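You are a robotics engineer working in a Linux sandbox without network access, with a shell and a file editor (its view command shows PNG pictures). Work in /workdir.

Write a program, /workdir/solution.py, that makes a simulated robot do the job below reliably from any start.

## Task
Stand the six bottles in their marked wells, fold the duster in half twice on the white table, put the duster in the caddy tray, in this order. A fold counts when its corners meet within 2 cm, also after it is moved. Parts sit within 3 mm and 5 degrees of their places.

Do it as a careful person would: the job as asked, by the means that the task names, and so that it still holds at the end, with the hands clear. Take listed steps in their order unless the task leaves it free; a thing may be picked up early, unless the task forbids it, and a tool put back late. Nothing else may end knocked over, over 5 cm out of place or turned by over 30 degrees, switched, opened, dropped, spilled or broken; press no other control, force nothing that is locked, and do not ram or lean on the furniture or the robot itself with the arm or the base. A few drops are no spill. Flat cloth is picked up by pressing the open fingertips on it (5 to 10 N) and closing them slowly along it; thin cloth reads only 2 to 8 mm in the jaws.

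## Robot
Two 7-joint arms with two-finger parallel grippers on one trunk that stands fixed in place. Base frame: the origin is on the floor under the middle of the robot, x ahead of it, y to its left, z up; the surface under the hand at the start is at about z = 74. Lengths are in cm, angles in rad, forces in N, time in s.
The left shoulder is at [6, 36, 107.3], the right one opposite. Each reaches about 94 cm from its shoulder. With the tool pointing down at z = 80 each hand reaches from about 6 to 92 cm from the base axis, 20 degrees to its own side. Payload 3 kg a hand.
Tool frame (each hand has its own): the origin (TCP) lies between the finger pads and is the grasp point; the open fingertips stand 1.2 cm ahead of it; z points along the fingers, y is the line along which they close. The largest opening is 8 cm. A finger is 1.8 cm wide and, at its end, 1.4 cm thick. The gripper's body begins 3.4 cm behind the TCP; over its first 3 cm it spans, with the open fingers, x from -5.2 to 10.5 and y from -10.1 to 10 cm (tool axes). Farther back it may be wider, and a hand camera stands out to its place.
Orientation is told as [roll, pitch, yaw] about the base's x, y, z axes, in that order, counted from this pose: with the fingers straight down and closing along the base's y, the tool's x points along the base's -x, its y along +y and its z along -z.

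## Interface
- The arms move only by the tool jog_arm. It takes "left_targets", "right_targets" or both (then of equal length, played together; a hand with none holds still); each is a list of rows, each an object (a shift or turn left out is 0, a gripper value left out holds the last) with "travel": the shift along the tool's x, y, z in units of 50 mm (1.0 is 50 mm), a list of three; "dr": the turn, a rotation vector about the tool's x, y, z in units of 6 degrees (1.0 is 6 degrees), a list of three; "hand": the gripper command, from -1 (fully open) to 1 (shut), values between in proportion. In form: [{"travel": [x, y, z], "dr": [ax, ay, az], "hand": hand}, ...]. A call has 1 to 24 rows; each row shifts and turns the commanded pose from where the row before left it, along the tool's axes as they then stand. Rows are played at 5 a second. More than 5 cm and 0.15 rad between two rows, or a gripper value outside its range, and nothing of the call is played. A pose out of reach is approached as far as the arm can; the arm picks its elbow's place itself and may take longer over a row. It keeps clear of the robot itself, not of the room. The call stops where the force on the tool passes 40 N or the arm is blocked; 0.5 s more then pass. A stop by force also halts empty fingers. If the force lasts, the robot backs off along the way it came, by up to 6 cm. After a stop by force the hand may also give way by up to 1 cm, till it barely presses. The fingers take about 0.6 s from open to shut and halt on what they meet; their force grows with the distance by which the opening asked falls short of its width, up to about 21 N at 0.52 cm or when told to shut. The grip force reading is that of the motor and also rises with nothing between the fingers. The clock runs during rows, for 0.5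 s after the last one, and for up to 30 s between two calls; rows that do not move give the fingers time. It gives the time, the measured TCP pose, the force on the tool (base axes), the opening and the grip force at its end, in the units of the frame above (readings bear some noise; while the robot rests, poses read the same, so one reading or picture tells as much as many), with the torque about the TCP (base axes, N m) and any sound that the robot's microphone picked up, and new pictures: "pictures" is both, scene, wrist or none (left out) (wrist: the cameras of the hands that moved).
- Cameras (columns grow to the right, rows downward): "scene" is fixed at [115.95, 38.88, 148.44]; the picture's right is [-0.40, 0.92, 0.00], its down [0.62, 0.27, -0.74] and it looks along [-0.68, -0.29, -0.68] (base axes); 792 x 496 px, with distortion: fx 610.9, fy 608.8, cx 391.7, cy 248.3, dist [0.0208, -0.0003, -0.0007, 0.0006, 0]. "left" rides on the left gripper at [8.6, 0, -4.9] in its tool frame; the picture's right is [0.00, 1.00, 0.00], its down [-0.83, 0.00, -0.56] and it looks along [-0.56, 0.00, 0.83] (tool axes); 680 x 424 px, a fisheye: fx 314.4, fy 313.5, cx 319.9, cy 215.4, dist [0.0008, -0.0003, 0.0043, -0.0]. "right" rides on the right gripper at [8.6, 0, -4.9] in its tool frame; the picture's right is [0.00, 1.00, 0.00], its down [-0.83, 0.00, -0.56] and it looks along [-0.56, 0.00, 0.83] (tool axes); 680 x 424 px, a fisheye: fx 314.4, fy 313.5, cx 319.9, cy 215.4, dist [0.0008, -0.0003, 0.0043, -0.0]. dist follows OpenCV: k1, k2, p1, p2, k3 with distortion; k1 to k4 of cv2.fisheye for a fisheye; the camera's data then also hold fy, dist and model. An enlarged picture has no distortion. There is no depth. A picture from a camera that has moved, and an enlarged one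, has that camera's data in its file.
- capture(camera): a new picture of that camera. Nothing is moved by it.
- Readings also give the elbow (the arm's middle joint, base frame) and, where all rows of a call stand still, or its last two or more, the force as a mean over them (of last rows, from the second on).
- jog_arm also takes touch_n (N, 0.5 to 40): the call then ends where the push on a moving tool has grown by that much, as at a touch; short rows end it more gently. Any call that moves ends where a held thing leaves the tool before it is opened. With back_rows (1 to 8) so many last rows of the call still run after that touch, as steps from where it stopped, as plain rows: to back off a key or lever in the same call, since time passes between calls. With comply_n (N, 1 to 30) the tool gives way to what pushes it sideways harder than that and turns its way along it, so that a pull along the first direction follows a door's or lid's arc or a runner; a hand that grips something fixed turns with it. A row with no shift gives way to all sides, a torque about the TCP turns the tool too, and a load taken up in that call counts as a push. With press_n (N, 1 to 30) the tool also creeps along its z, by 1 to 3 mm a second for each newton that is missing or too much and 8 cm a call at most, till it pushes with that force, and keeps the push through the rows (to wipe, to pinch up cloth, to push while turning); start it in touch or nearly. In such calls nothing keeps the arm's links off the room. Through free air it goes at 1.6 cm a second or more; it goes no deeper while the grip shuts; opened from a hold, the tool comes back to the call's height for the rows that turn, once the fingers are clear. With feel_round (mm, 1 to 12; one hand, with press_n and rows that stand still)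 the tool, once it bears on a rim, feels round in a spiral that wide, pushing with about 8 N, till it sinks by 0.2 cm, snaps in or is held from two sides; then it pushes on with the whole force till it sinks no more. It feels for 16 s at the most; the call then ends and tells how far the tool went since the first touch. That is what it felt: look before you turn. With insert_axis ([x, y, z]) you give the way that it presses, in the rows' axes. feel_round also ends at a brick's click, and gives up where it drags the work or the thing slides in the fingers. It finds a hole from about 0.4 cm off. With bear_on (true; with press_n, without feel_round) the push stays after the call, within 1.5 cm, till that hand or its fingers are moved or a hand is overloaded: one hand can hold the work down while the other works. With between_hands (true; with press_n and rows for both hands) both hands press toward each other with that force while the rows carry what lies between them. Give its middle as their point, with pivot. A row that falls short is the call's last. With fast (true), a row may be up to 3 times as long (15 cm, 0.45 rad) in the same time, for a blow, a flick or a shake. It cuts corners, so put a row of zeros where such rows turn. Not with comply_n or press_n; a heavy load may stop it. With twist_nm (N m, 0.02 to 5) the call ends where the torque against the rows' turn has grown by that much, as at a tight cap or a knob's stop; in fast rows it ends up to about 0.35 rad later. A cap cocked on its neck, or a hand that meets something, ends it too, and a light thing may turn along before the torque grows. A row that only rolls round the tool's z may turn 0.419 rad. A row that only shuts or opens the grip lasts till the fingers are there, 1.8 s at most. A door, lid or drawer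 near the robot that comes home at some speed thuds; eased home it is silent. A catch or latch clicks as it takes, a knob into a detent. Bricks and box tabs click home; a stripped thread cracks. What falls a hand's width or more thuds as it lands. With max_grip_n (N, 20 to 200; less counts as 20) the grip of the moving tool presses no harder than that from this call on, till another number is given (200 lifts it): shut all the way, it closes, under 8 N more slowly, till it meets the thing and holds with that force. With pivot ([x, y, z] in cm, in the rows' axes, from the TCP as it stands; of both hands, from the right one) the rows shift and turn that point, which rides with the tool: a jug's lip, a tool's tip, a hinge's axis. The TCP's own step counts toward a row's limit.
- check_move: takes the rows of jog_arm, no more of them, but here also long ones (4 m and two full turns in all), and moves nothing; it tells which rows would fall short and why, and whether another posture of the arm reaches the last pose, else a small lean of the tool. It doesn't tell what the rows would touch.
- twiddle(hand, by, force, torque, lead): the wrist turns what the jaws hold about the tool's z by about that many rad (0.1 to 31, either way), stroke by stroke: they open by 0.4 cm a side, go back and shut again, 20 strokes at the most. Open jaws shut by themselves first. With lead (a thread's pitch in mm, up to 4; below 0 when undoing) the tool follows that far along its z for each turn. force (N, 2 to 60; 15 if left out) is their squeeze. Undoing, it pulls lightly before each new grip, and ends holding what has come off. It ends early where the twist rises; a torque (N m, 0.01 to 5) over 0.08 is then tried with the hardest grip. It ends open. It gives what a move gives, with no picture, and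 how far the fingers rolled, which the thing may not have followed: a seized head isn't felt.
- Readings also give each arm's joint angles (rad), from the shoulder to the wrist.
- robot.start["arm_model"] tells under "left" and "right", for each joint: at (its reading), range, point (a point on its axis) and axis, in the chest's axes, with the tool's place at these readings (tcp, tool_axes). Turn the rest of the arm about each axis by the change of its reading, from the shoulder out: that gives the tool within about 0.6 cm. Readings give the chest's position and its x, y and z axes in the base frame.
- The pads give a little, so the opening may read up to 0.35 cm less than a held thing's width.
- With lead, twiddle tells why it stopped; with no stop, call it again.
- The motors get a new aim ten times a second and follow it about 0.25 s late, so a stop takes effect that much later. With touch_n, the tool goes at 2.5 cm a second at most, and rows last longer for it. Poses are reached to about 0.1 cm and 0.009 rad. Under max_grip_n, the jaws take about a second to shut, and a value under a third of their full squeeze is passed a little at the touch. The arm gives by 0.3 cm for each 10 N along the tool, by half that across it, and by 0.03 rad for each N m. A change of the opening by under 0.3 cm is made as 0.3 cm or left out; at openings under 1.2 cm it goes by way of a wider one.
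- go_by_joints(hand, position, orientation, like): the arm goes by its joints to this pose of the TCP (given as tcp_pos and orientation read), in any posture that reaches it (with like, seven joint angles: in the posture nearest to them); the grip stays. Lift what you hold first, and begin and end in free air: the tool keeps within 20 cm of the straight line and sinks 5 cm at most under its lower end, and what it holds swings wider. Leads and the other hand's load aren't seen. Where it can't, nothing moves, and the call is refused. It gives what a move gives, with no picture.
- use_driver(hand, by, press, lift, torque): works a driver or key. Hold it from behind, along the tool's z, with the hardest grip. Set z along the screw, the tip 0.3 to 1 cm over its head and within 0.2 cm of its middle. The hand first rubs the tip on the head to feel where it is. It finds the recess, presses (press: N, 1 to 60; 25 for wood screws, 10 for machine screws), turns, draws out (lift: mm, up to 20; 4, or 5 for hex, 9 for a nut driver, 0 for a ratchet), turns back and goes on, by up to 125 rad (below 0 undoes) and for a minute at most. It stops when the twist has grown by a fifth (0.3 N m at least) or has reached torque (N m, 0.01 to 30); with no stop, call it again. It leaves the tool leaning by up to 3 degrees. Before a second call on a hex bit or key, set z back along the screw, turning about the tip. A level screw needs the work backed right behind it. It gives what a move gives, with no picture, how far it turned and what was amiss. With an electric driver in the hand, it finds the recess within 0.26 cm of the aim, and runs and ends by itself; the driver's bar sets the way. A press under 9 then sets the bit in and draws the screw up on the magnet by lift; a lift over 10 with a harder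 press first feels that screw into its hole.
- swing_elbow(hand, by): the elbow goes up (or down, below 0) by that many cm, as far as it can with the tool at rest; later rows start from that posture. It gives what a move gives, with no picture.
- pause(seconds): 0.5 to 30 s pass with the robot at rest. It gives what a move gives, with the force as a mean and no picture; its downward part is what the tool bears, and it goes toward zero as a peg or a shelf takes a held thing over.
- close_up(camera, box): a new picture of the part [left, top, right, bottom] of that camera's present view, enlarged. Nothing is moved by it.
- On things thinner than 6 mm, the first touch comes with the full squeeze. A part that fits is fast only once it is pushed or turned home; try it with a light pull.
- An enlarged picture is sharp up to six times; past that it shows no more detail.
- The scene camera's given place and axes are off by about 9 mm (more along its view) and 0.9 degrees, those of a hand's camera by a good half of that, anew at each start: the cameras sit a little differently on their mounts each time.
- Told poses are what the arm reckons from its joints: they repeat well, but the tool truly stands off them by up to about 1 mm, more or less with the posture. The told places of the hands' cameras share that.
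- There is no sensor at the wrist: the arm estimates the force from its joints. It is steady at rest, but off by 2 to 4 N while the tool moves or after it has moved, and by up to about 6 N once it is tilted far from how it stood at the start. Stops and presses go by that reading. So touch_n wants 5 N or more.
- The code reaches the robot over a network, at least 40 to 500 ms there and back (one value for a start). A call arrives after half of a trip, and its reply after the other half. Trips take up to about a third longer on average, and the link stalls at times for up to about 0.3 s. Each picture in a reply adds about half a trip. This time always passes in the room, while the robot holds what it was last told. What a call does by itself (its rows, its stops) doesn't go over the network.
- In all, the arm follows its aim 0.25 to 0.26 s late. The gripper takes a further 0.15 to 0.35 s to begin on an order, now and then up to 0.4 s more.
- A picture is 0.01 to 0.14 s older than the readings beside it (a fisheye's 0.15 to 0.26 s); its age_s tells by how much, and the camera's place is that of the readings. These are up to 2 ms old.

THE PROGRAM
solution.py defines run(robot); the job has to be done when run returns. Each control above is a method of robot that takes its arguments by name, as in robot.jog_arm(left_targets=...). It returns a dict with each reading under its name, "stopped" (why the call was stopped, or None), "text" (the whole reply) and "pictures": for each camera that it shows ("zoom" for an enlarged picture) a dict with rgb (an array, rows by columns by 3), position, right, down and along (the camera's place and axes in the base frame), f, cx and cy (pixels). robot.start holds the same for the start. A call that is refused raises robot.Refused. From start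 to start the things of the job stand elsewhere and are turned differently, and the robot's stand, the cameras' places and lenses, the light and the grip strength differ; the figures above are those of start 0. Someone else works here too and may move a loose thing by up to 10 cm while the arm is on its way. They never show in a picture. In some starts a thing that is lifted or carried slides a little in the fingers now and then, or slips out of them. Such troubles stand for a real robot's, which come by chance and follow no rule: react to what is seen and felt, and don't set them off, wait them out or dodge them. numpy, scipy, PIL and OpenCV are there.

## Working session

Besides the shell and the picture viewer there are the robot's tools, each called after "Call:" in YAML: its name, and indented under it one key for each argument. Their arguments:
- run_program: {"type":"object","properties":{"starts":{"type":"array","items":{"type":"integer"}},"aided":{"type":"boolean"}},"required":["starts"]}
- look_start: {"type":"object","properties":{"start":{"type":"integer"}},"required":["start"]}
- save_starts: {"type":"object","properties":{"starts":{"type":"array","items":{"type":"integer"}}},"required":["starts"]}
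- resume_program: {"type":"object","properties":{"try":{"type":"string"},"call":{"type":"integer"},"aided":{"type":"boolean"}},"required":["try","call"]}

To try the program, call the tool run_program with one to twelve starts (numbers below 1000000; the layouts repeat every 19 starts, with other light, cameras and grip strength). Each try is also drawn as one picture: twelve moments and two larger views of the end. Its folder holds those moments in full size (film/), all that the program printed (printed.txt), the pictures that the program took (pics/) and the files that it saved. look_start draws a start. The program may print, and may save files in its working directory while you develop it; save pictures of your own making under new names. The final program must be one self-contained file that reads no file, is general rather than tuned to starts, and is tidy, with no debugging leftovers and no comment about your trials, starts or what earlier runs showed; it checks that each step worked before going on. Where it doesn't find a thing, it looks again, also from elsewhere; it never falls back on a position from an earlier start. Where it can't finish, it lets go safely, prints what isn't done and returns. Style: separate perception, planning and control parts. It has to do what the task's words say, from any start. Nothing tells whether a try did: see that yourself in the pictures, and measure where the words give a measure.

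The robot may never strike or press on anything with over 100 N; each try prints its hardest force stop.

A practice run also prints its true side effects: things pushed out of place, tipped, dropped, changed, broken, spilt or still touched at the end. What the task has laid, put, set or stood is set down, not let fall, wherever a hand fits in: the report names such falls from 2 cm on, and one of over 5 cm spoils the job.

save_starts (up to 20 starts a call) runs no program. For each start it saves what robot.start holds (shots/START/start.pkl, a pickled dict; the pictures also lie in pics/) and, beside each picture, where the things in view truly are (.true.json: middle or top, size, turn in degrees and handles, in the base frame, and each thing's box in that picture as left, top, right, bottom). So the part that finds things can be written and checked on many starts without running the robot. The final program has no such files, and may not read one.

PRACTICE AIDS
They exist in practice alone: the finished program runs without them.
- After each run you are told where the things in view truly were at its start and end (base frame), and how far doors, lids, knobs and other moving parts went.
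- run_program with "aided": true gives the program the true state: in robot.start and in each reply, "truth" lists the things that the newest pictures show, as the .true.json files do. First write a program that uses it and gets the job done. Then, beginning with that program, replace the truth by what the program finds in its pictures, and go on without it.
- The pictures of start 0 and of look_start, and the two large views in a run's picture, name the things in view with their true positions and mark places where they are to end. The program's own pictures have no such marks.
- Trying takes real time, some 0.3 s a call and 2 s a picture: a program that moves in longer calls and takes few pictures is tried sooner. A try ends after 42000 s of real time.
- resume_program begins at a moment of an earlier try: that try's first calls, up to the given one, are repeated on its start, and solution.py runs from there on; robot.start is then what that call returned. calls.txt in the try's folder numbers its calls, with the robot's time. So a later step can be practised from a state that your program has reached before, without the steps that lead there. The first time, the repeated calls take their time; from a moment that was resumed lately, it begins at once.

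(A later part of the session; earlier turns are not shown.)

View /workdir/tmp/a.png

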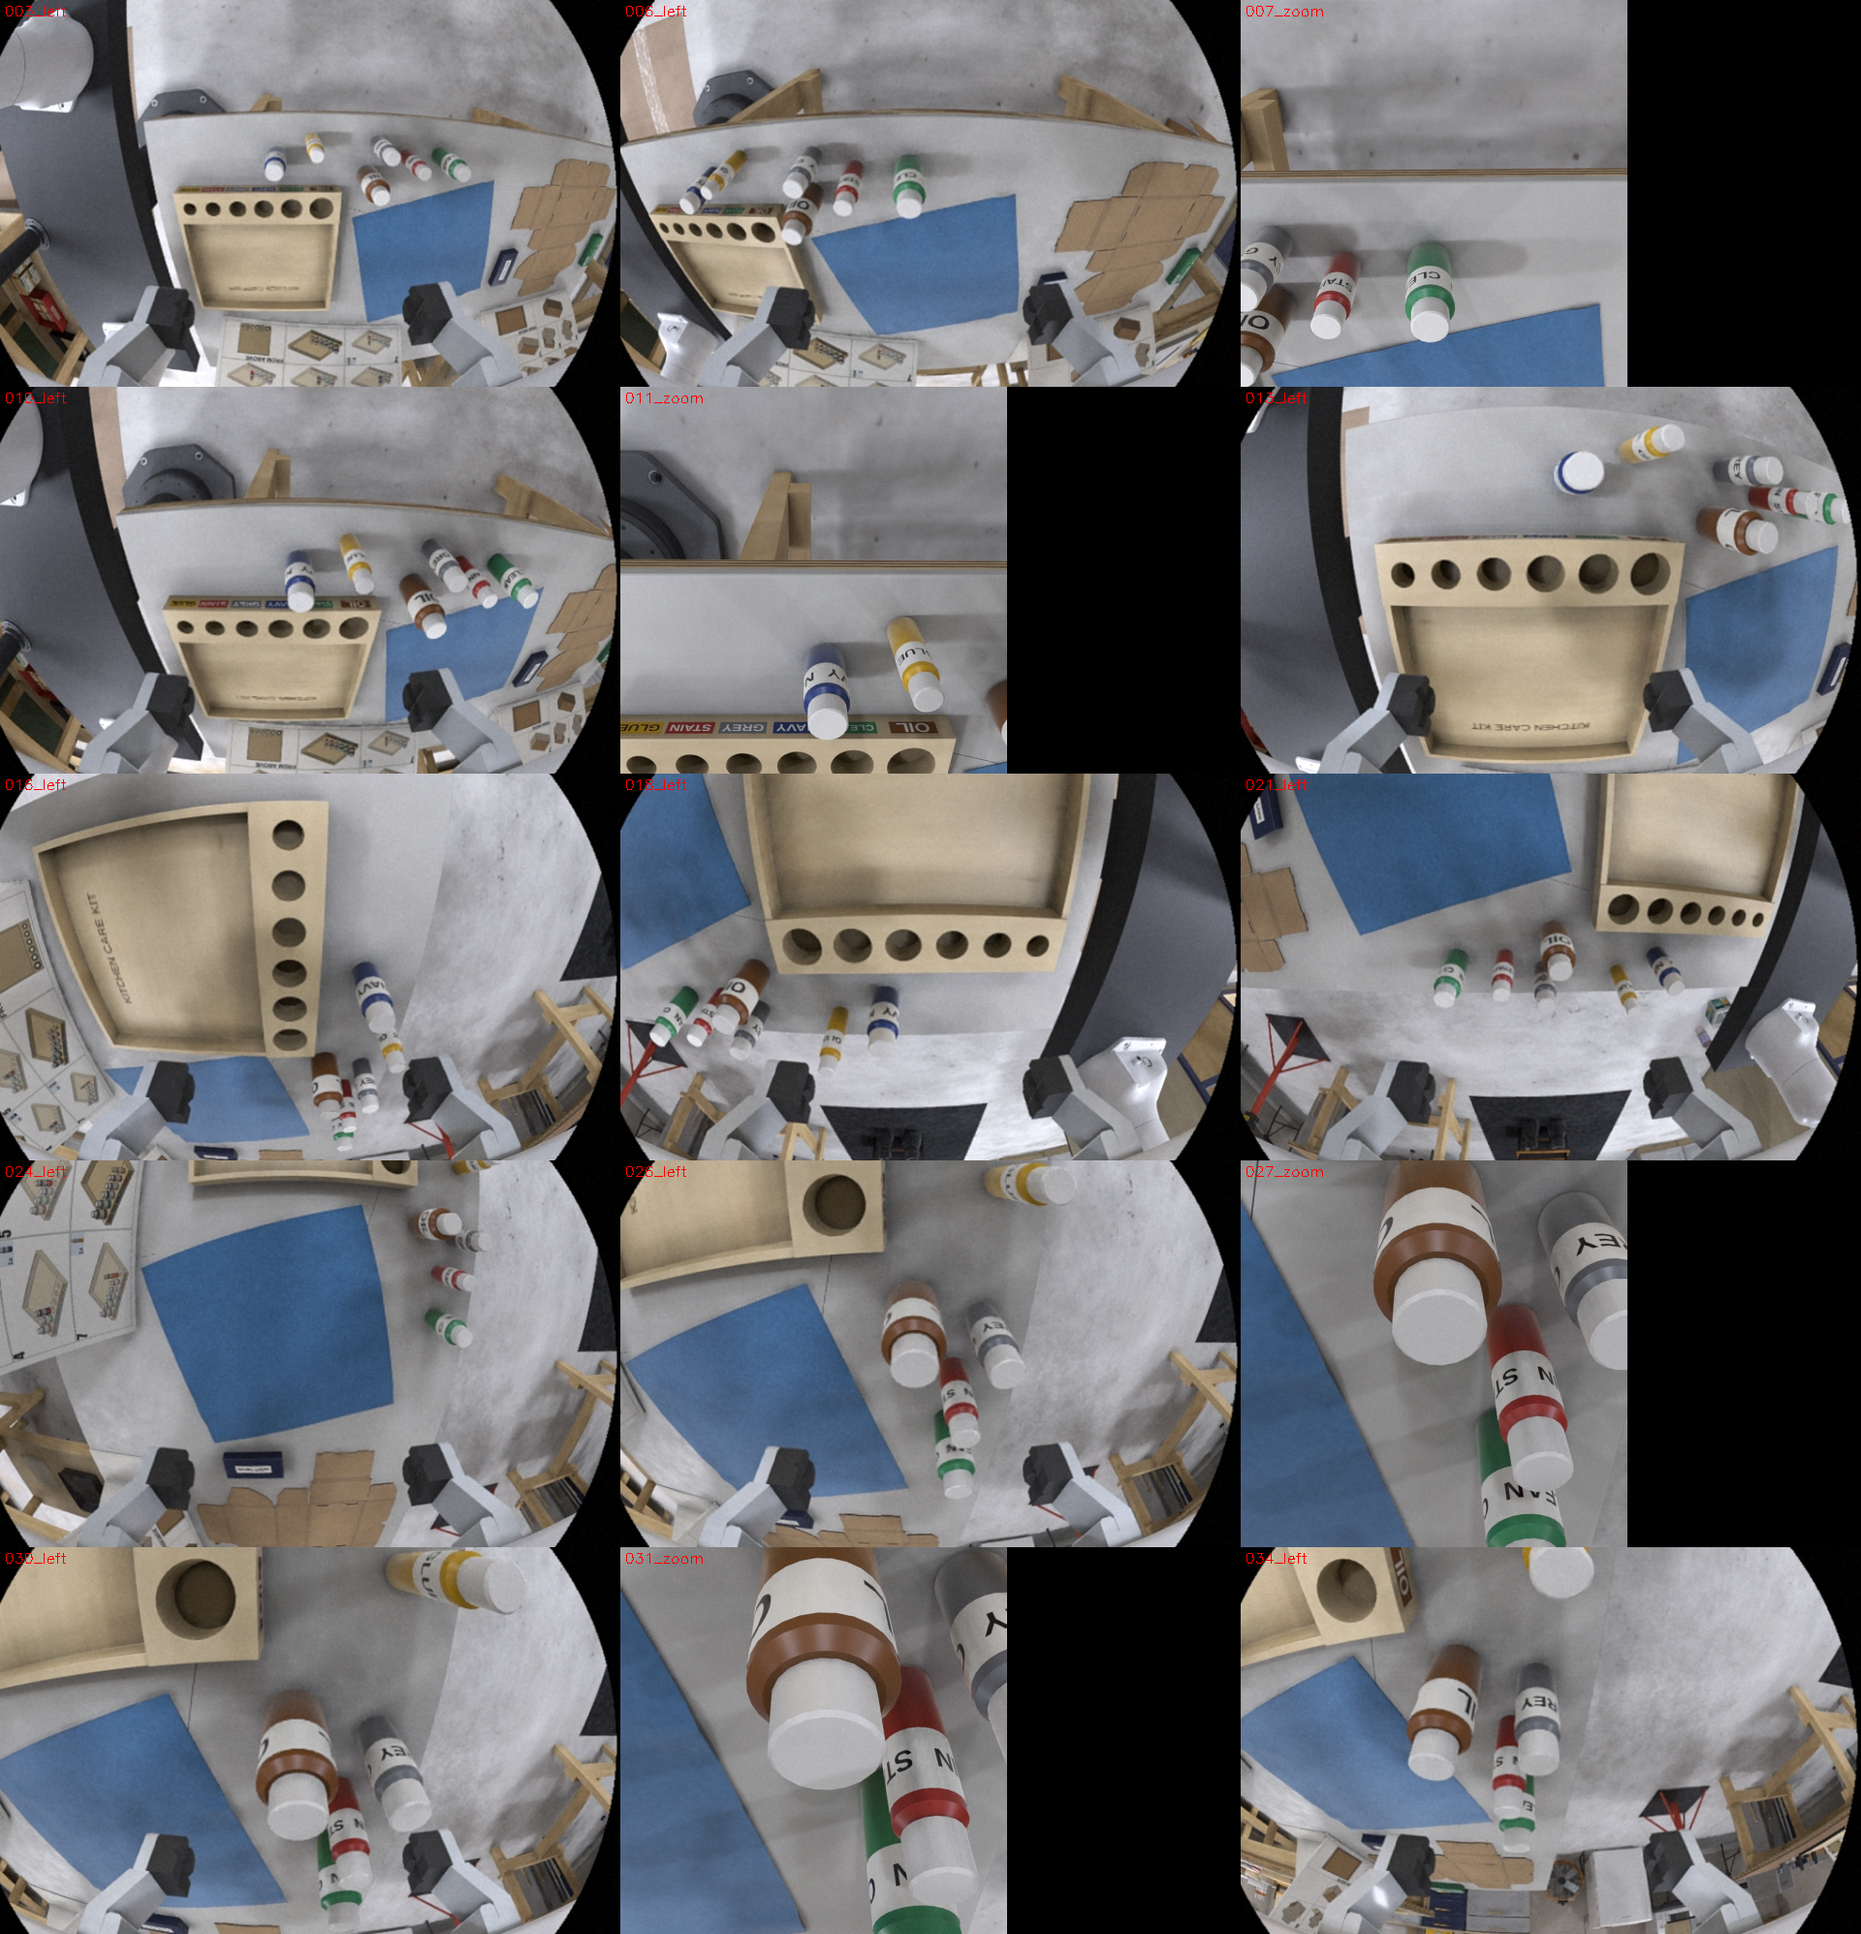

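```bash
cd /workdir; ls; ls dev; cat dev/lib0.py; cat dev/cam0.py
```

```text
dev
pics
runs
shots
solution.py
start0
tmp
cal0.py
cam0.py
e1.py
e10.py
e11.py
e12.py
e13.py
e14.py
e15.py
e16.py
e2.py
e3.py
e4.py
e5.py
e6.py
e7.py
e8.py
e9.py
lay.py
lib0.py
mos.py
stack.py
import math, time, pickle
import numpy as np, cv2
from scipy.spatial.transform import Rotation as Rot, Slerp
DOWN = np.diag([-1.0, 1.0, -1.0])
def rpy2R(rpy): return Rot.from_euler('xyz', rpy).as_matrix() @ DOWN
def R2rpy(R): return Rot.from_matrix(R @ DOWN).as_euler('xyz')
def tool(yaw=0.0, tilt=0.0, toward=0.0):
    ax = np.array([math.sin(toward), -math.cos(toward), 0.0])
    return Rot.from_rotvec(ax*tilt).as_matrix() @ Rot.from_euler('z', yaw).as_matrix() @ DOWN
class Bot:
    def __init__(s, robot):
        s.r = robot; s.last = robot.start; s.n = 0
    def pose(s, h): return np.array(s.last[h+'_tcp_pos'], float), rpy2R(s.last[h+'_orientation'])
    def rows(s, h, way, counts, hand=None):
        p, R = s.pose(h); out = []
        for (q, Q), n in zip(way, counts):
            q = np.array(q, float); Q = R if Q is None else Q
            w = Rot.from_matrix(R.T @ Q).as_rotvec() / n; d = (q - p) / n
            for i in range(n):
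                row = {'travel': (R.T @ d / 5).tolist(), 'dr': (w / math.radians(6)).tolist()}
                if hand is not None: row['hand'] = hand
                out.append(row); R = R @ Rot.from_rotvec(w).as_matrix()
            p = q
        return out
    def path(s, ways, step=4.5, hand=None, **kw):
        L = len(next(iter(ways.values()))); counts = [1]*L
        for h, way in ways.items():
            p, R = s.pose(h)
            for i, (q, Q) in enumerate(way):
                Q = R if Q is None else Q
                counts[i] = max(counts[i], math.ceil(np.linalg.norm(np.array(q)-p)/step), math.ceil(Rot.from_matrix(R.T@Q).magnitude()/0.14))
                p, R = np.array(q, float), Q
        rows = {h: s.rows(h, w, counts, hand) for h, w in ways.items()}
        N = sum(counts); pics = kw.pop('pictures', None)
        for a in range(0, N, 24):
            k = dict(kw)
            if pics and a+24 >= N: k['pictures'] = pics
            s.last = s.r.jog_arm(**{h+'_targets': r[a:a+24] for h, r in rows.items()}, **k)
            if s.last['stopped']: print('STOP', s.last['stopped'][:70]); break
        return s.last
    def move(s, h, p, R=None, **kw): return s.path({h: [(p, R)]}, **kw)
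    def jog(s, **kw):
        s.last = s.r.jog_arm(**kw)
        if s.last['stopped']: print('STOP', s.last['stopped'][:70])
        return s.last
    def say(s, tag, hs=('left','right')):
        for h in hs: print(tag, h, s.last['time_s'], s.last[h+'_tcp_pos'], s.last[h+'_orientation'], 'F', s.last[h+'_force'], 'gap', s.last[h+'_finger_gap'], s.last[h+'_grip_force'])
def truth(reply):
    t = reply.get('truth') or []
    if isinstance(t, dict): t = t['things']
    return {x['name']: x for x in t}
def hv(gap): return 1-gap/4
def dust(reply, tag=''):
    d=truth(reply).get('duster')
    if d: print(tag, 'corners', d.get('own_corners'), 'top', d.get('top_z'), 'open', d.get('lies_open'), {k:v for k,v in d.items() if k not in ('name','corners','own_corners','top_z','lies_open','box')})
SHOTS=[]
def snap(b, pt, half=70, tag=''):
    if not hasattr(b,'sc'): b.sc=b.r.capture(camera='scene')['pictures']['scene']
    s=b.sc
    q=np.array([s['right'],s['down'],s['along']])@(np.array(pt)-s['position']); u,v=q[:2]/q[2]*s['f']+[s['cx'],s['cy']]
    box=[max(0,int(u-half*1.3)),max(0,int(v-half)),min(791,int(u+half*1.3)),min(495,int(v+half))]
    z=b.r.close_up(camera='scene',box=box); dust(z,tag)
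    im=cv2.resize(z['pictures']['zoom']['rgb'],(520,400),interpolation=cv2.INTER_AREA)[...,::-1].copy(); cv2.putText(im,tag,(5,20),0,0.7,(0,0,255),2); SHOTS.append(im)
    ims=SHOTS+[np.zeros_like(im)]*(-len(SHOTS)%3)
    cv2.imwrite('sheet.png',np.vstack([np.hstack(ims[i:i+3]) for i in range(0,len(ims),3)]))
def unit(v): v=np.array(v,float); return v/np.linalg.norm(v)
def v3(p,z): return np.array([p[0],p[1],z],float)
def ang(v): return math.atan2(v[1],v[0])
def touch(b,h,z=73.5):
    p,R=b.pose(h); b.move(h,v3(p,z),R,step=0.3,touch_n=5); b.say('touch',[h])
def closing(b,h,w0,w1,n,shift):
    p,R=b.pose(h)
    return [{'hand':hv(w0+(w1-w0)*i/n),'travel':(R.T@np.array(shift)/n/5).tolist()} for i in range(1,n+1)]
def wrist(b,h,tag):
    r=b.r.capture(camera=h); dust(r,tag)
    im=cv2.resize(r['pictures'][h]['rgb'][:,60:610],(520,400),interpolation=cv2.INTER_AREA)[...,::-1].copy(); cv2.putText(im,tag,(5,20),0,0.7,(0,0,255),2); SHOTS.append(im)
    ims=SHOTS+[np.zeros_like(im)]*(-len(SHOTS)%3)
    cv2.imwrite('sheet.png',np.vstack([np.hstack(ims[i:i+3]) for i in range(0,len(ims),3)]))

def pinch(b,h,G,R,W,F,n=8,z0=76.3):
    b.path({h:[(v3(G,82),R),(v3(G,z0),R)]},hand=hv(W))
    for i in range(4):
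        b.jog(**{h+'_targets':[{}]*4},press_n=F); b.say('press',[h])
        if b.last[h+'_force'][2]>F-2.5: break
    step=W/n
    for i in range(4):
        W=b.last[h+'_finger_gap']
        b.jog(**{h+'_targets':closing(b,h,W,0,max(2,round(W/step)),[0,0,0])+[{'hand':1}]*2},press_n=F); b.say('closed',[h])
        if not b.last['stopped']: break
    return b.last[h+'_finger_gap']
def spread(r,tag=''):
    c=np.array(truth(r)['duster']['own_corners']); d=lambda i,j: round(float(np.linalg.norm(c[i]-c[j])),1)
    print(tag,'AB',d(0,1),'CD',d(2,3),'AD',d(0,3),'BC',d(1,2),'AC',d(0,2),'BD',d(1,3))
def plow(b,h,E,inw,R,d,F=8,z0=76.0,out=1.3):
    W=min(d+out,7.9); G=E+inw*(d-W/2)
    b.path({h:[(v3(G,80),R),(v3(G,z0),R)]},hand=hv(W))
    for i in range(3):
        b.jog(**{h+'_targets':[{}]*4},press_n=F); b.say('press',[h])
        if b.last[h+'_force'][2]>F-4: break
    for i in range(3):
        W=b.last[h+'_finger_gap']; n=max(2,round(W/0.9))
        b.jog(**{h+'_targets':closing(b,h,W,0,n,inw*W/2)+[{'hand':1}]*2},press_n=F); b.say('closed',[h])
        if not b.last['stopped']: break
def rot(axis,a): return Rot.from_rotvec(unit(axis)*a).as_matrix()
def pinch2(b,G,R,W,F,n=8,z0=76.0):
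    hs=list(G)
    b.path({h:[(v3(G[h],82),R[h]),(v3(G[h],z0),R[h])] for h in hs},hand=hv(W))
    for i in range(4):
        b.jog(**{h+'_targets':[{}]*4 for h in hs},press_n=F); b.say('press',hs)
        if min(b.last[h+'_force'][2] for h in hs)>F-3: break
    step=W/n
    for i in range(4):
        Ws={h:b.last[h+'_finger_gap'] for h in hs}; m=max(2,round(max(Ws.values())/step))
        b.jog(**{h+'_targets':closing(b,h,Ws[h],0,m,[0,0,0])+[{'hand':1}]*2 for h in hs},press_n=F); b.say('closed',hs)
        if not b.last['stopped']: break
import json, numpy as np, cv2
class View:
    def __init__(s, d):
        s.d = d; s.rgb = d['rgb']; s.p = np.array(d['position'], float)
        R = np.array([d['right'], d['down'], d['along']], float).T
        U,_,V = np.linalg.svd(R); s.R = U@V
        s.f = np.array([d['f'], d.get('fy', d['f'])]); s.c = np.array([d['cx'], d['cy']])
        s.model = d.get('model'); s.k = np.array(d.get('dist', np.zeros(5)), float)
    def project(s, P):
        q = (np.asarray(P, float) - s.p) @ s.R
        if s.model == 'fisheye':
            r = np.hypot(q[...,0], q[...,1]); t = np.arctan2(r, q[...,2]); t2=t*t; k=s.k
            td = t*(1+t2*(k[0]+t2*(k[1]+t2*(k[2]+t2*k[3]))))
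            u = q[...,:2]*(td/np.maximum(r,1e-9))[...,None]
        else:
            u = q[...,:2]/np.maximum(q[...,2:],1e-6); k=s.k
            r2=(u*u).sum(-1); g=1+r2*(k[0]+r2*(k[1]+r2*k[4])); x,y=u[...,0],u[...,1]
            u=np.stack([x*g+2*k[2]*x*y+k[3]*(r2+2*x*x), y*g+k[2]*(r2+2*y*y)+2*k[3]*x*y],-1)
        return u*s.f+s.c
    def ray(s, uv):
        u=(np.asarray(uv,float)-s.c)/s.f; k=s.k
        if s.model=='fisheye':
            td=np.linalg.norm(u,axis=-1); t=td.copy()
            for _ in range(8):
                t2=t*t; t=td/(1+t2*(k[0]+t2*(k[1]+t2*(k[2]+t2*k[3]))))
            q=np.concatenate([u*(np.sin(t)/np.maximum(td,1e-9))[...,None],np.cos(t)[...,None]],-1)
        else:
            v=u.copy()
            for _ in range(6):
                r2=(v*v).sum(-1); g=1+r2*(k[0]+r2*(k[1]+r2*k[4])); x,y=v[...,0],v[...,1]
                v=(u-np.stack([2*k[2]*x*y+k[3]*(r2+2*x*x), k[2]*(r2+2*y*y)+2*k[3]*x*y],-1))/g[...,None]
            q=np.concatenate([v,np.ones_like(v[...,:1])],-1); q/=np.linalg.norm(q,axis=-1,keepdims=True)
        return q@s.R.T
    def onplane(s, uv, z):
        d=s.ray(uv); return s.p+d*((z-s.p[2])/d[...,2])[...,None]
    def top(s, x0,x1,y0,y1,z,res):
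        X,Y=np.meshgrid(np.arange(x0,x1,res),np.arange(y0,y1,res),indexing='ij')
        uv=s.project(np.stack([X,Y,np.full_like(X,z)],-1)).astype(np.float32)
        return cv2.remap(s.rgb,uv[...,0],uv[...,1],cv2.INTER_LINEAR)
def load(path):
    d=json.load(open(path[:-4]+'.json')); d['rgb']=cv2.imread(path)[...,::-1].copy(); return View(d)
```

```bash
cd /workdir; cat dev/e3.py; echo ------; cat dev/e13.py; echo ------; cat dev/e15.py; echo ------; cat dev/e16.py; echo -----; cat dev/cal0.py; echo ----; cat dev/lay.py; cat dev/mos.py
```

```text
WELL={'wood oil bottle':10.12,'door cleaner bottle':5.5,'navy paint bottle':1.19,'grey paint bottle':-2.9,'cherry stain bottle':-6.9,'wood glue bottle':-10.8}
def hv(gap): return 1-gap/4
def run(robot):
    b = Bot(robot); T = truth(robot.start)
    cx,cy,_=T['care caddy']['centre']; wy=cy+10.48
    for n,dx in WELL.items():
        x,y,_=T[n]['centre']; top=T[n]['foot_top_z'][1]; g=top-0.9
        R=tool(0)
        b.path({'left':[([x,y,92],R),([x,y,g+3],R)]},hand=hv(5))
        b.jog(left_targets=[{}]*2)
        b.move('left',[x,y,g],R,step=1.5)
        b.jog(left_targets=[{'hand':1}]); b.say(n+' grip',['left'])
        b.path({'left':[([x,y,g+10],R),([cx+dx,wy,g+10],R),([cx+dx,wy,g+4],R)]})
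        b.jog(left_targets=[{}]*2)
        b.move('left',[cx+dx,wy,g+3.6],R)
        b.jog(left_targets=[{}]*2,pictures='wrist' if dx>5 else 'none'); b.say('over',['left'])
        b.move('left',[cx+dx,wy,g-0.3],R,step=0.4,touch_n=6); b.say('down',['left'])
        b.jog(left_targets=[{'hand':hv(5)}])
        b.move('left',[cx+dx,wy,92],R)
    b.move('left',[62,10,104],tool(0),hand=-1)
    b.jog(left_targets=[{}]*2,pictures='both')
------
def run(robot):
    b = Bot(robot); r=robot.capture(camera='scene'); b.sc=r['pictures']['scene']; T = truth(r)
    edge=T['white table']['top'][1]+33
    A,B,C,D=[v3(c,0) for c in T['duster']['own_corners']]
    M=(A+B+C+D)/4
    u=unit(A-B+D-C); v=unit(A-D+B-C); yaw=ang(u); W=4.0
    side={'left':1,'right':-1}; ROLL=0.2
    def tl(h,yaw,pitch=0): return rot([0,1,0],-pitch)@tool(yaw-side[h]*math.pi/2,ROLL,yaw-side[h]*math.pi/2)
    R={h:tl(h,yaw) for h in side}
    G={h: M+v*side[h]*10 for h in side}
    b.path({h:[(v3(G[h]+v*side[h]*2,106),R[h]),(v3(G[h],90),R[h])] for h in side},hand=hv(W)); b.say('pre')
    pinch2(b,G,R,W,7,n=6)
    snap(b,v3(M,76),130,'closed')
    Y=edge+3.5-14.85
    def at(x,z,pitch): return {h:([x,Y+side[h]*10,z],tl(h,0,pitch)) for h in side}
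    b.path({h:[(v3(G[h],91),R[h]),at(77,92,0.3)[h]] for h in side},step=2); b.say('top')
    snap(b,[75,Y,82],150,'top')
    b.path({h:[at(76,90,0.3)[h],at(68,85,0.3)[h],at(59.5,78,0.2)[h],at(58,76.8,0.2)[h]] for h in side},step=1.5); b.say('end')
    snap(b,[64,Y,76],130,'down')
    b.jog(**{h+'_targets':[{'hand':hv(W)}] for h in side})
    b.path({h:[(b.pose(h)[0]+[0,0,12],None)] for h in side},step=2.5)
    b.path({'left':[([62,30,100],tool(0))],'right':[([45,-38,112],tool(0))]})
    snap(b,[64,Y,76],130,'end'); wrist(b,'left','end'); spread(robot.capture(camera='scene'))
------
def corners(robot): return [np.array(c) for c in truth(robot.capture(camera='scene'))['duster']['own_corners']]
def run(robot):
    b = Bot(robot); r=robot.capture(camera='scene'); b.sc=r['pictures']['scene']; T = truth(r)
    edge=T['white table']['top'][1]+34; h='left'; ty=T['caddy tray']['top'][1]
    A,B,C,D=corners(robot); X=(A[0]+B[0])/2-OFF
    def P(y,z,t,x=None,yaw=0):
        R=tool(yaw,t,yaw-math.pi/2); return (np.array([X if x is None else x,edge+y,z])-1.2*R[:,2],R)
    b.path({h:[P(8,88,0.8),P(5,74.0,1.3)]},hand=hv(6)); b.say('pre',[h])
    b.path({h:[P(0.2,74.0,1.3)]},step=1.5)
    b.jog(left_targets=[{'hand':1}]); b.say('shut',[h])
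    b.path({h:[P(1.5,77,1.1),P(4,83,0.4),P(6,87,0)]},step=2)
    y=6
    for i in range(2):
        A,B,C,D=corners(robot); K=(C+D)/2; print('lower end',K[1]-edge)
        d=-12.3-(K[1]-edge)
        if d<0.3: break
        y+=d; b.path({h:[P(y,87,0)]},step=1)
    snap(b,[X,edge-2,78],100,'drawn')
    b.path({h:[P(1,87.3,0)]},step=1.7)
    snap(b,[X,edge-2,78],100,'apex')
    A,B,C,D=corners(robot); K=(C+D)/2; print('lower end',K[1]-edge)
    x1=K[0]-OFF; y1=K[1]-edge+3.5
    b.path({h:[P(-3.5,84,0,x1),P(y1+1.5,79.5,0,x1),P(y1,76.5,0,x1)]},step=1.7); b.say('down',[h])
    snap(b,[X,edge-5,76],80,'down')
    b.jog(left_targets=closing(b,h,0,6,4,[0,-1.5,0.5]))
    b.path({h:[P(y1-3,82,0,x1),P(y1-3,87,0,x1),P(8,84,0.9,x1),P(6,74.2,1.3,x1)]},step=3.5)
    snap(b,[X,edge-5,76],80,'fold'); spread(robot.capture(camera='scene'))
    A,B,C,D=corners(robot); X=(A[0]+B[0]+C[0]+D[0])/4-OFF2
    b.path({h:[P(0.2,74.2,1.3)]},step=1.5,hand=hv(7.5))
    b.jog(left_targets=[{'hand':1}]); b.say('shut',[h])
    snap(b,[X,edge-5,76],80,'shut')
    y=ty+7.4-OFF2-edge; q=math.pi/2
    b.path({h:[P(0.5,78,1.1),P(0,85,0.4),P(-2,90,0),P(y,90,0,62,q)]},step=2.5)
    snap(b,[62,ty,84],90,'hang')
    b.path({h:[P(y,90,0,51,q),P(y,85,0,44,q),P(y,79.5,0,37,q),P(y,77.2,0,35.6,q)]},step=1.7)
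    snap(b,[40,ty,77],80,'down')
    b.jog(left_targets=closing(b,h,0,6,4,[-1.5,0,0.5]))
    b.path({h:[P(y,84,0,32,q),P(y,95,0,38,q)]},step=3)
    snap(b,[40,ty,77],80,'end'); spread(robot.capture(camera='scene'))
------
def run(robot):
    b = Bot(robot); T = truth(robot.start); h='left'
    for k in robot.start: 
        if k not in('pictures','text','truth','arm_model'): print(k,end='; ')
    y0=T['white table']['top'][1]+6
    b.path({'right':[(b.pose('right')[0]*[1,1,0]+[0,0,112],tool(0)),([45,-38,114],tool(0))]})
    def eye(e,yaw,pitch):
        R=tool(yaw,0.594-pitch,yaw+math.pi)
        return np.array(e)-R@np.array([8.6,0,-4.9]),R
    def look(p,R,zoom=None):
        b.path({h:[(p,R)]}); b.jog(left_targets=[{}]*3,pictures='wrist'); print(np.round(p),np.round(b.pose(h)[0]-p,1),b.last['left_joint angles'])
        if zoom: robot.close_up(camera='left',box=zoom)
    q=math.pi/2
    look(*eye([45,30,116],-q,0.45))
    look(*eye([70,y0+38,104],-q,0.594),zoom=[200,60,440,230])
    look(*eye([42,y0+38,102],-q,0.594),zoom=[200,60,440,230])
    look(*eye([40,y0+20,99],-q,0.3))
    look(*eye([26,y0+14,98],0,0.594))
    look(*eye([40,y0+2,98],q,0.594))
    look(*eye([60,y0+2,106],q,0.594))
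    look(*eye([60,y0+2,110],0,0.4))
    x,y,_=T['wood oil bottle']['centre']
    look([x,y,89],tool(0),zoom=[220,150,420,330])
    look([x,y,85],tool(0),zoom=[220,190,420,380])
    x,y,_=T['grey paint bottle']['centre']
    b.path({h:[([x-10,y,92],tool(0))]})
    look([x-3,y,88],tool(0,0.3,0),zoom=[220,150,420,330])
-----
from cam0 import *
from lib0 import *
import glob,re
from scipy.optimize import least_squares
run='../runs/005_start0/'
fs=sorted(glob.glob(run+'pics/*left.png'))[1:]
obs=[]
for f in fs:
    v=load(f); im=v.top(24,55,10.5,17,77,0.02)
    g=cv2.GaussianBlur(im[...,0].astype(np.float32),(0,0),2)
    bg=np.percentile(g[150:-150,60:-60],85)
    m=((g<bg*0.8)&(g>5)).astype(np.uint8)
    cs,_=cv2.findContours(m,cv2.RETR_LIST,cv2.CHAIN_APPROX_NONE)
    for c in cs:
        a=cv2.contourArea(c)*4e-4
        if 2<a<16:
            (u,w),(d1,d2),_=cv2.fitEllipse(c)
            if d2/d1<1.08:
                P=np.array([24+w*.02,10.5+u*.02,77]); k=int(np.argmin(abs(np.array([50,45.4,41,36.8,32.8,28.8])-P[0])))
                obs.append((v,k,v.project(P),(d1+d2)*.01))
print(len(obs))
def res(x):
    out=[]
    for v,k,uv,d in obs:
        ray=v.ray(uv); R=v.R@Rot.from_rotvec(x[3:6]).as_matrix(); ray=R@v.R.T@ray; p=v.p+v.R@x[:3]
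        P=p+ray*(x[6]-p[2])/ray[2]
        out+=list((P[:2]-x[7+2*k:9+2*k])/0.03)
    out+=list(x[:3]/0.4)+list(x[3:6]/0.007)+[(x[6]-77)/ZS]
    return out
for ZS in (0.01,10):
    x0=np.r_[np.zeros(6),77,np.array([[a,13.7] for a in [50,45.4,41,36.8,32.8,28.8]]).ravel()]
    r=least_squares(res,x0); print(np.round(r.x,3).tolist(), np.std(r.fun[:-7])*.03)
    C=np.linalg.inv(r.jac.T@r.jac); print(np.round(np.sqrt(np.diag(C))[:9],3))
print(np.round(r.fun[:-7]*.03,2).reshape(-1,2).T)
print([ (k,round(d,2)) for v,k,uv,d in obs])
----
import json,glob,pickle,numpy as np
def things(i):
    T={}
    for f in glob.glob(f'/workdir/shots/{i}/pics/*.true.json'):
        for t in json.load(open(f))['things']: T[t['name']]=t
    return T
if __name__=='__main__':
  for i in range(19):
    T=things(i); s=pickle.load(open(f'/workdir/shots/{i}/start.pkl','rb'))
    y0=round(T['white table']['top'][1]+6)
    bs=' '.join(f"{n.split()[-2][:2] if n.split()[0] in('wood','door','cherry') else n[:2]}({t['centre'][0]:.0f},{t['centre'][1]-y0:.0f})" for n,t in sorted(T.items(),key=lambda k:k[1].get('centre',[0])[0]) if 'bottle' in n)
    d=T['duster']; c=np.array(d['own_corners']); u=c[0]-c[1]
    L=T.get('leaflet',{})
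    print(i,y0,bs,'| D',d['centre'][0],round(d['centre'][1]-y0,1),round(np.degrees(np.arctan2(u[1],u[0]))),'| L',L['centre'][0],round(L['centre'][1]-y0,1),L['yaw'],'|',np.round(s['left_tcp_pos']).astype(int),np.round(s['right_tcp_pos']).astype(int))
  print(s['arm_model']['left'])
import sys,glob,cv2,numpy as np
# mos.py cols width files...
cols=int(sys.argv[1]); w=int(sys.argv[2]); fs=sys.argv[3:]; h=int(w*424/680)
ims=[]
for f in fs:
    im=cv2.imread(f); s=min(w/im.shape[1],h/im.shape[0]); im=cv2.resize(im,None,fx=s,fy=s,interpolation=cv2.INTER_AREA)
    o=np.zeros((h,w,3),np.uint8); o[:im.shape[0],:im.shape[1]]=im[:h,:w]; cv2.putText(o,f.split('/')[-1][:-4],(4,16),0,0.5,(0,0,255),1); ims.append(o)
ims+=[np.zeros_like(ims[0])]*(-len(ims)%cols)
cv2.imwrite('/workdir/tmp/a.png',np.vstack([np.hstack(ims[i:i+cols]) for i in range(0,len(ims),cols)]))
```

```bash
cd /workdir/dev; python lay.py; ls ../runs/030_start7/pics ../runs/030_start7; cat ../runs/030_start7/printed.txt; python mos.py 3 660 ../runs/030_start7/pics/*left.png
```

```text
0 0 na(31,20) gl(48,24) st(54,22) oi(64,20) cl(69,20) gr(80,19) | D 71.2 -0.4 -6 | L 51.8 -27.9 176.0 | [ 53  30 105] [ 66 -21 109]
1 0 na(33,20) gl(41,21) oi(58,19) st(64,23) gr(77,22) cl(88,15) | D 72.0 -0.7 6 | L 51.9 -27.7 -177.0 | [ 50  29 105] [ 54 -10 109]
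2 -10 gl(41,22) oi(55,22) na(61,24) gr(69,25) cl(71,19) st(79,19) | D 72.1 -0.5 -2 | L 61.0 -28.9 178.0 | [ 59  22 105] [ 48 -22 107]
3 5 na(39,23) gl(46,21) oi(54,20) st(62,23) cl(70,20) gr(88,14) | D 71.7 -0.5 6 | L 61.6 -30.3 -179.0 | [ 42  31 103] [ 41  -6 106]
4 5 na(44,21) gl(50,24) oi(56,24) st(57,18) cl(72,24) gr(89,22) | D 69.8 -0.8 4 | L 54.6 -28.9 179.0 | [ 53  42 101] [ 66 -11 103]
5 10 st(34,25) na(42,23) gl(49,20) oi(63,19) cl(71,23) gr(89,24) | D 74.5 -1.4 0 | L 51.2 -28.7 179.0 | [ 44  36 102] [66  1 98]
6 0 oi(35,22) na(44,22) gl(53,22) st(58,21) gr(69,20) cl(84,22) | D 73.6 -0.4 8 | L 52.3 -28.6 177.0 | [46 30 98] [ 50 -13 103]
7 -5 na(43,22) gl(48,24) oi(57,18) gr(58,24) st(63,22) cl(70,22) | D 73.3 -0.1 15 | L 49.3 -26.9 172.0 | [ 50  26 106] [ 59 -25 110]
8 0 na(36,21) st(45,21) gl(50,20) oi(66,21) gr(81,24) cl(84,19) | D 73.2 0.3 -1 | L 58.6 -28.0 -176.0 | [ 54  31 108] [ 58 -16 103]
9 0 na(35,24) gl(52,24) cl(58,19) oi(69,20) st(75,22) gr(84,21) | D 69.3 -2.3 1 | L 53.1 -27.9 -176.0 | [51 33 99] [ 63 -16 107]
10 0 na(43,24) gl(49,23) oi(54,22) st(64,20) cl(73,24) gr(89,24) | D 72.7 0.3 5 | L 56.7 -26.2 -176.0 | [ 50  31 103] [ 63 -21 108]
11 -10 na(41,23) gl(49,20) oi(57,25) st(62,22) cl(76,19) gr(88,19) | D 73.0 -0.3 -6 | L 55.9 -29.7 -179.0 | [ 54  24 105] [ 62 -27 107]
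12 -10 na(26,23) cl(41,21) gl(50,24) st(56,22) oi(70,22) gr(78,23) | D 74.6 1.1 2 | L 46.5 -28.5 -177.0 | [ 51  20 101] [ 52 -27 108]
13 0 na(34,22) gl(41,22) oi(59,19) gr(69,22) st(76,22) cl(92,19) | D 71.9 -1.3 -7 | L 50.7 -27.3 -177.0 | [ 48  34 101] [ 58 -11 104]
14 0 na(36,23) st(42,20) gl(56,19) oi(64,22) cl(74,20) gr(89,16) | D 71.7 -0.3 -9 | L 56.1 -26.9 174.0 | [45 29 98] [ 67 -12 103]
15 -10 na(44,24) gl(49,24) oi(56,25) st(57,19) cl(70,22) gr(82,23) | D 72.5 -0.7 5 | L 53.7 -27.7 -176.0 | [ 58  19 105] [ 57 -26 108]
16 -5 na(30,21) gl(44,21) st(66,25) oi(71,21) gr(83,24) cl(89,10) | D 72.0 -0.6 -5 | L 47.9 -26.9 -178.0 | [ 55  36 105] [ 55 -19 108]
17 -5 na(41,21) gl(49,23) oi(58,22) cl(66,22) gr(77,24) st(77,20) | D 75.6 -2.0 2 | L 49.2 -27.7 -177.0 | [ 45  25 108] [ 64 -27 102]
18 0 oi(35,23) gl(47,24) st(60,20) na(67,19) gr(76,19) cl(90,25) | D 71.3 -0.2 10 | L 57.0 -27.1 175.0 | [ 57  38 105] [ 64 -20 107]
{'at': [-0.06388, -0.07784, 0.02513, 2.22896, 0.00227, 0.99047, -0.04084], 'range': [[-2.86234, 2.86234], [-1.72788, 1.72788], [-2.86234, 2.86234], [0.10472, 3.03687], [-2.86234, 2.86234], [-0.57596, 3.12414], [-3.64774, 2.07694]], 'point': [[6.0, 36.0, 0.0], [6.0, 36.0, 0.0], [3.55, 35.84, 31.5], [11.76, 36.16, 32.15], [48.37, 37.61, 17.99], [48.37, 37.61, 17.99], [57.17, 37.96, 7.29]], 'axis': [[0.0, 0.0, -1.0], [-0.0638, 0.998, 0.0], [0.0777, 0.005, -0.997], [-0.0388, 0.9992, 0.002], [-0.8357, -0.0335, 0.5482], [-0.0401, 0.9992, 0.0], [0.0, 0.0, 1.0]], 'slides': [False, False, False, False, False, False, False], 'tcp': [57.17, 37.96, -2.71], 'tool_axes': [[-1.0, 0.0007, 0.0], [0.0007, 1.0, 0.0], [0.0, 0.0, -1.0]]}
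../runs/030_start7:
calls.txt
film
film.png
pics
printed.txt
solution.py

../runs/030_start7/pics:
000_left.json
000_left.png
000_right.json
000_right.png
000_scene.json
000_scene.png
003_left.json
003_left.png
006_left.json
006_left.png
007_zoom.json
007_zoom.png
010_left.json
010_left.png
011_zoom.json
011_zoom.png
013_left.json
013_left.png
016_left.json
016_left.png
018_left.json
018_left.png
021_left.json
021_left.png
024_left.json
024_left.png
026_left.json
026_left.png
027_zoom.json
027_zoom.png
030_left.json
030_left.png
031_zoom.json
031_zoom.png
034_left.json
034_left.png
036_zoom.json
036_zoom.png
stopped; time_s; left_tcp_pos; left_orientation; left_force; left_wrist_torque; left_finger_gap; left_grip_force; left_joint angles; left_elbow; right_tcp_pos; right_orientation; right_force; right_wrist_torque; right_finger_gap; right_grip_force; right_joint angles; right_elbow; chest position; chest axes; [ 45.  22. 110.] [ 0. -0.  0.] [0.358, -0.396, 0.035, 2.4, -0.131, 1.197, -1.131]
[70. 24. 99.] [-0.  -0.   0.1] [0.236, 0.379, -0.061, 1.765, 0.024, 0.993, -1.408]
[42. 24. 97.] [ 0.  -0.1  0.1] [0.302, -0.363, 0.012, 2.735, 0.014, 0.77, -1.262]
[40.  8. 92.] [-0.1  0.   0. ] [0.401, 0.03, 0.349, 2.442, -0.281, 0.897, -0.616]
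[35.  9. 93.] [-0.  0.  0.] [0.38, -0.237, 0.4, 2.728, 0.145, 0.639, 0.648]
[40.  6. 93.] [ 0. -0.  0.] [-0.632, -0.208, 1.382, 2.519, 0.332, 0.689, 2.058]
[ 60.   6. 101.] [-0.1  0.  -0. ] [-1.63, -0.567, 1.983, 1.84, 0.574, 1.126, 1.716]
[ 67.  -3. 104.] [0.  0.  0.1] [-2.251, -0.885, 2.449, 0.937, 0.59, 1.641, 0.347]
[57. 13. 89.] [0.  0.1 0.1] [-1.754, -0.538, 2.15, 2.149, 0.642, 0.791, -0.021]
[57. 13. 85.] [ 0.  0. -0.] [-1.824, -0.618, 2.241, 2.14, 0.745, 0.737, -0.079]
[55. 19. 88.] [-0.  -0.   0.1] [-1.777, -0.36, 2.236, 2.463, 0.635, 0.229, -0.084]
```

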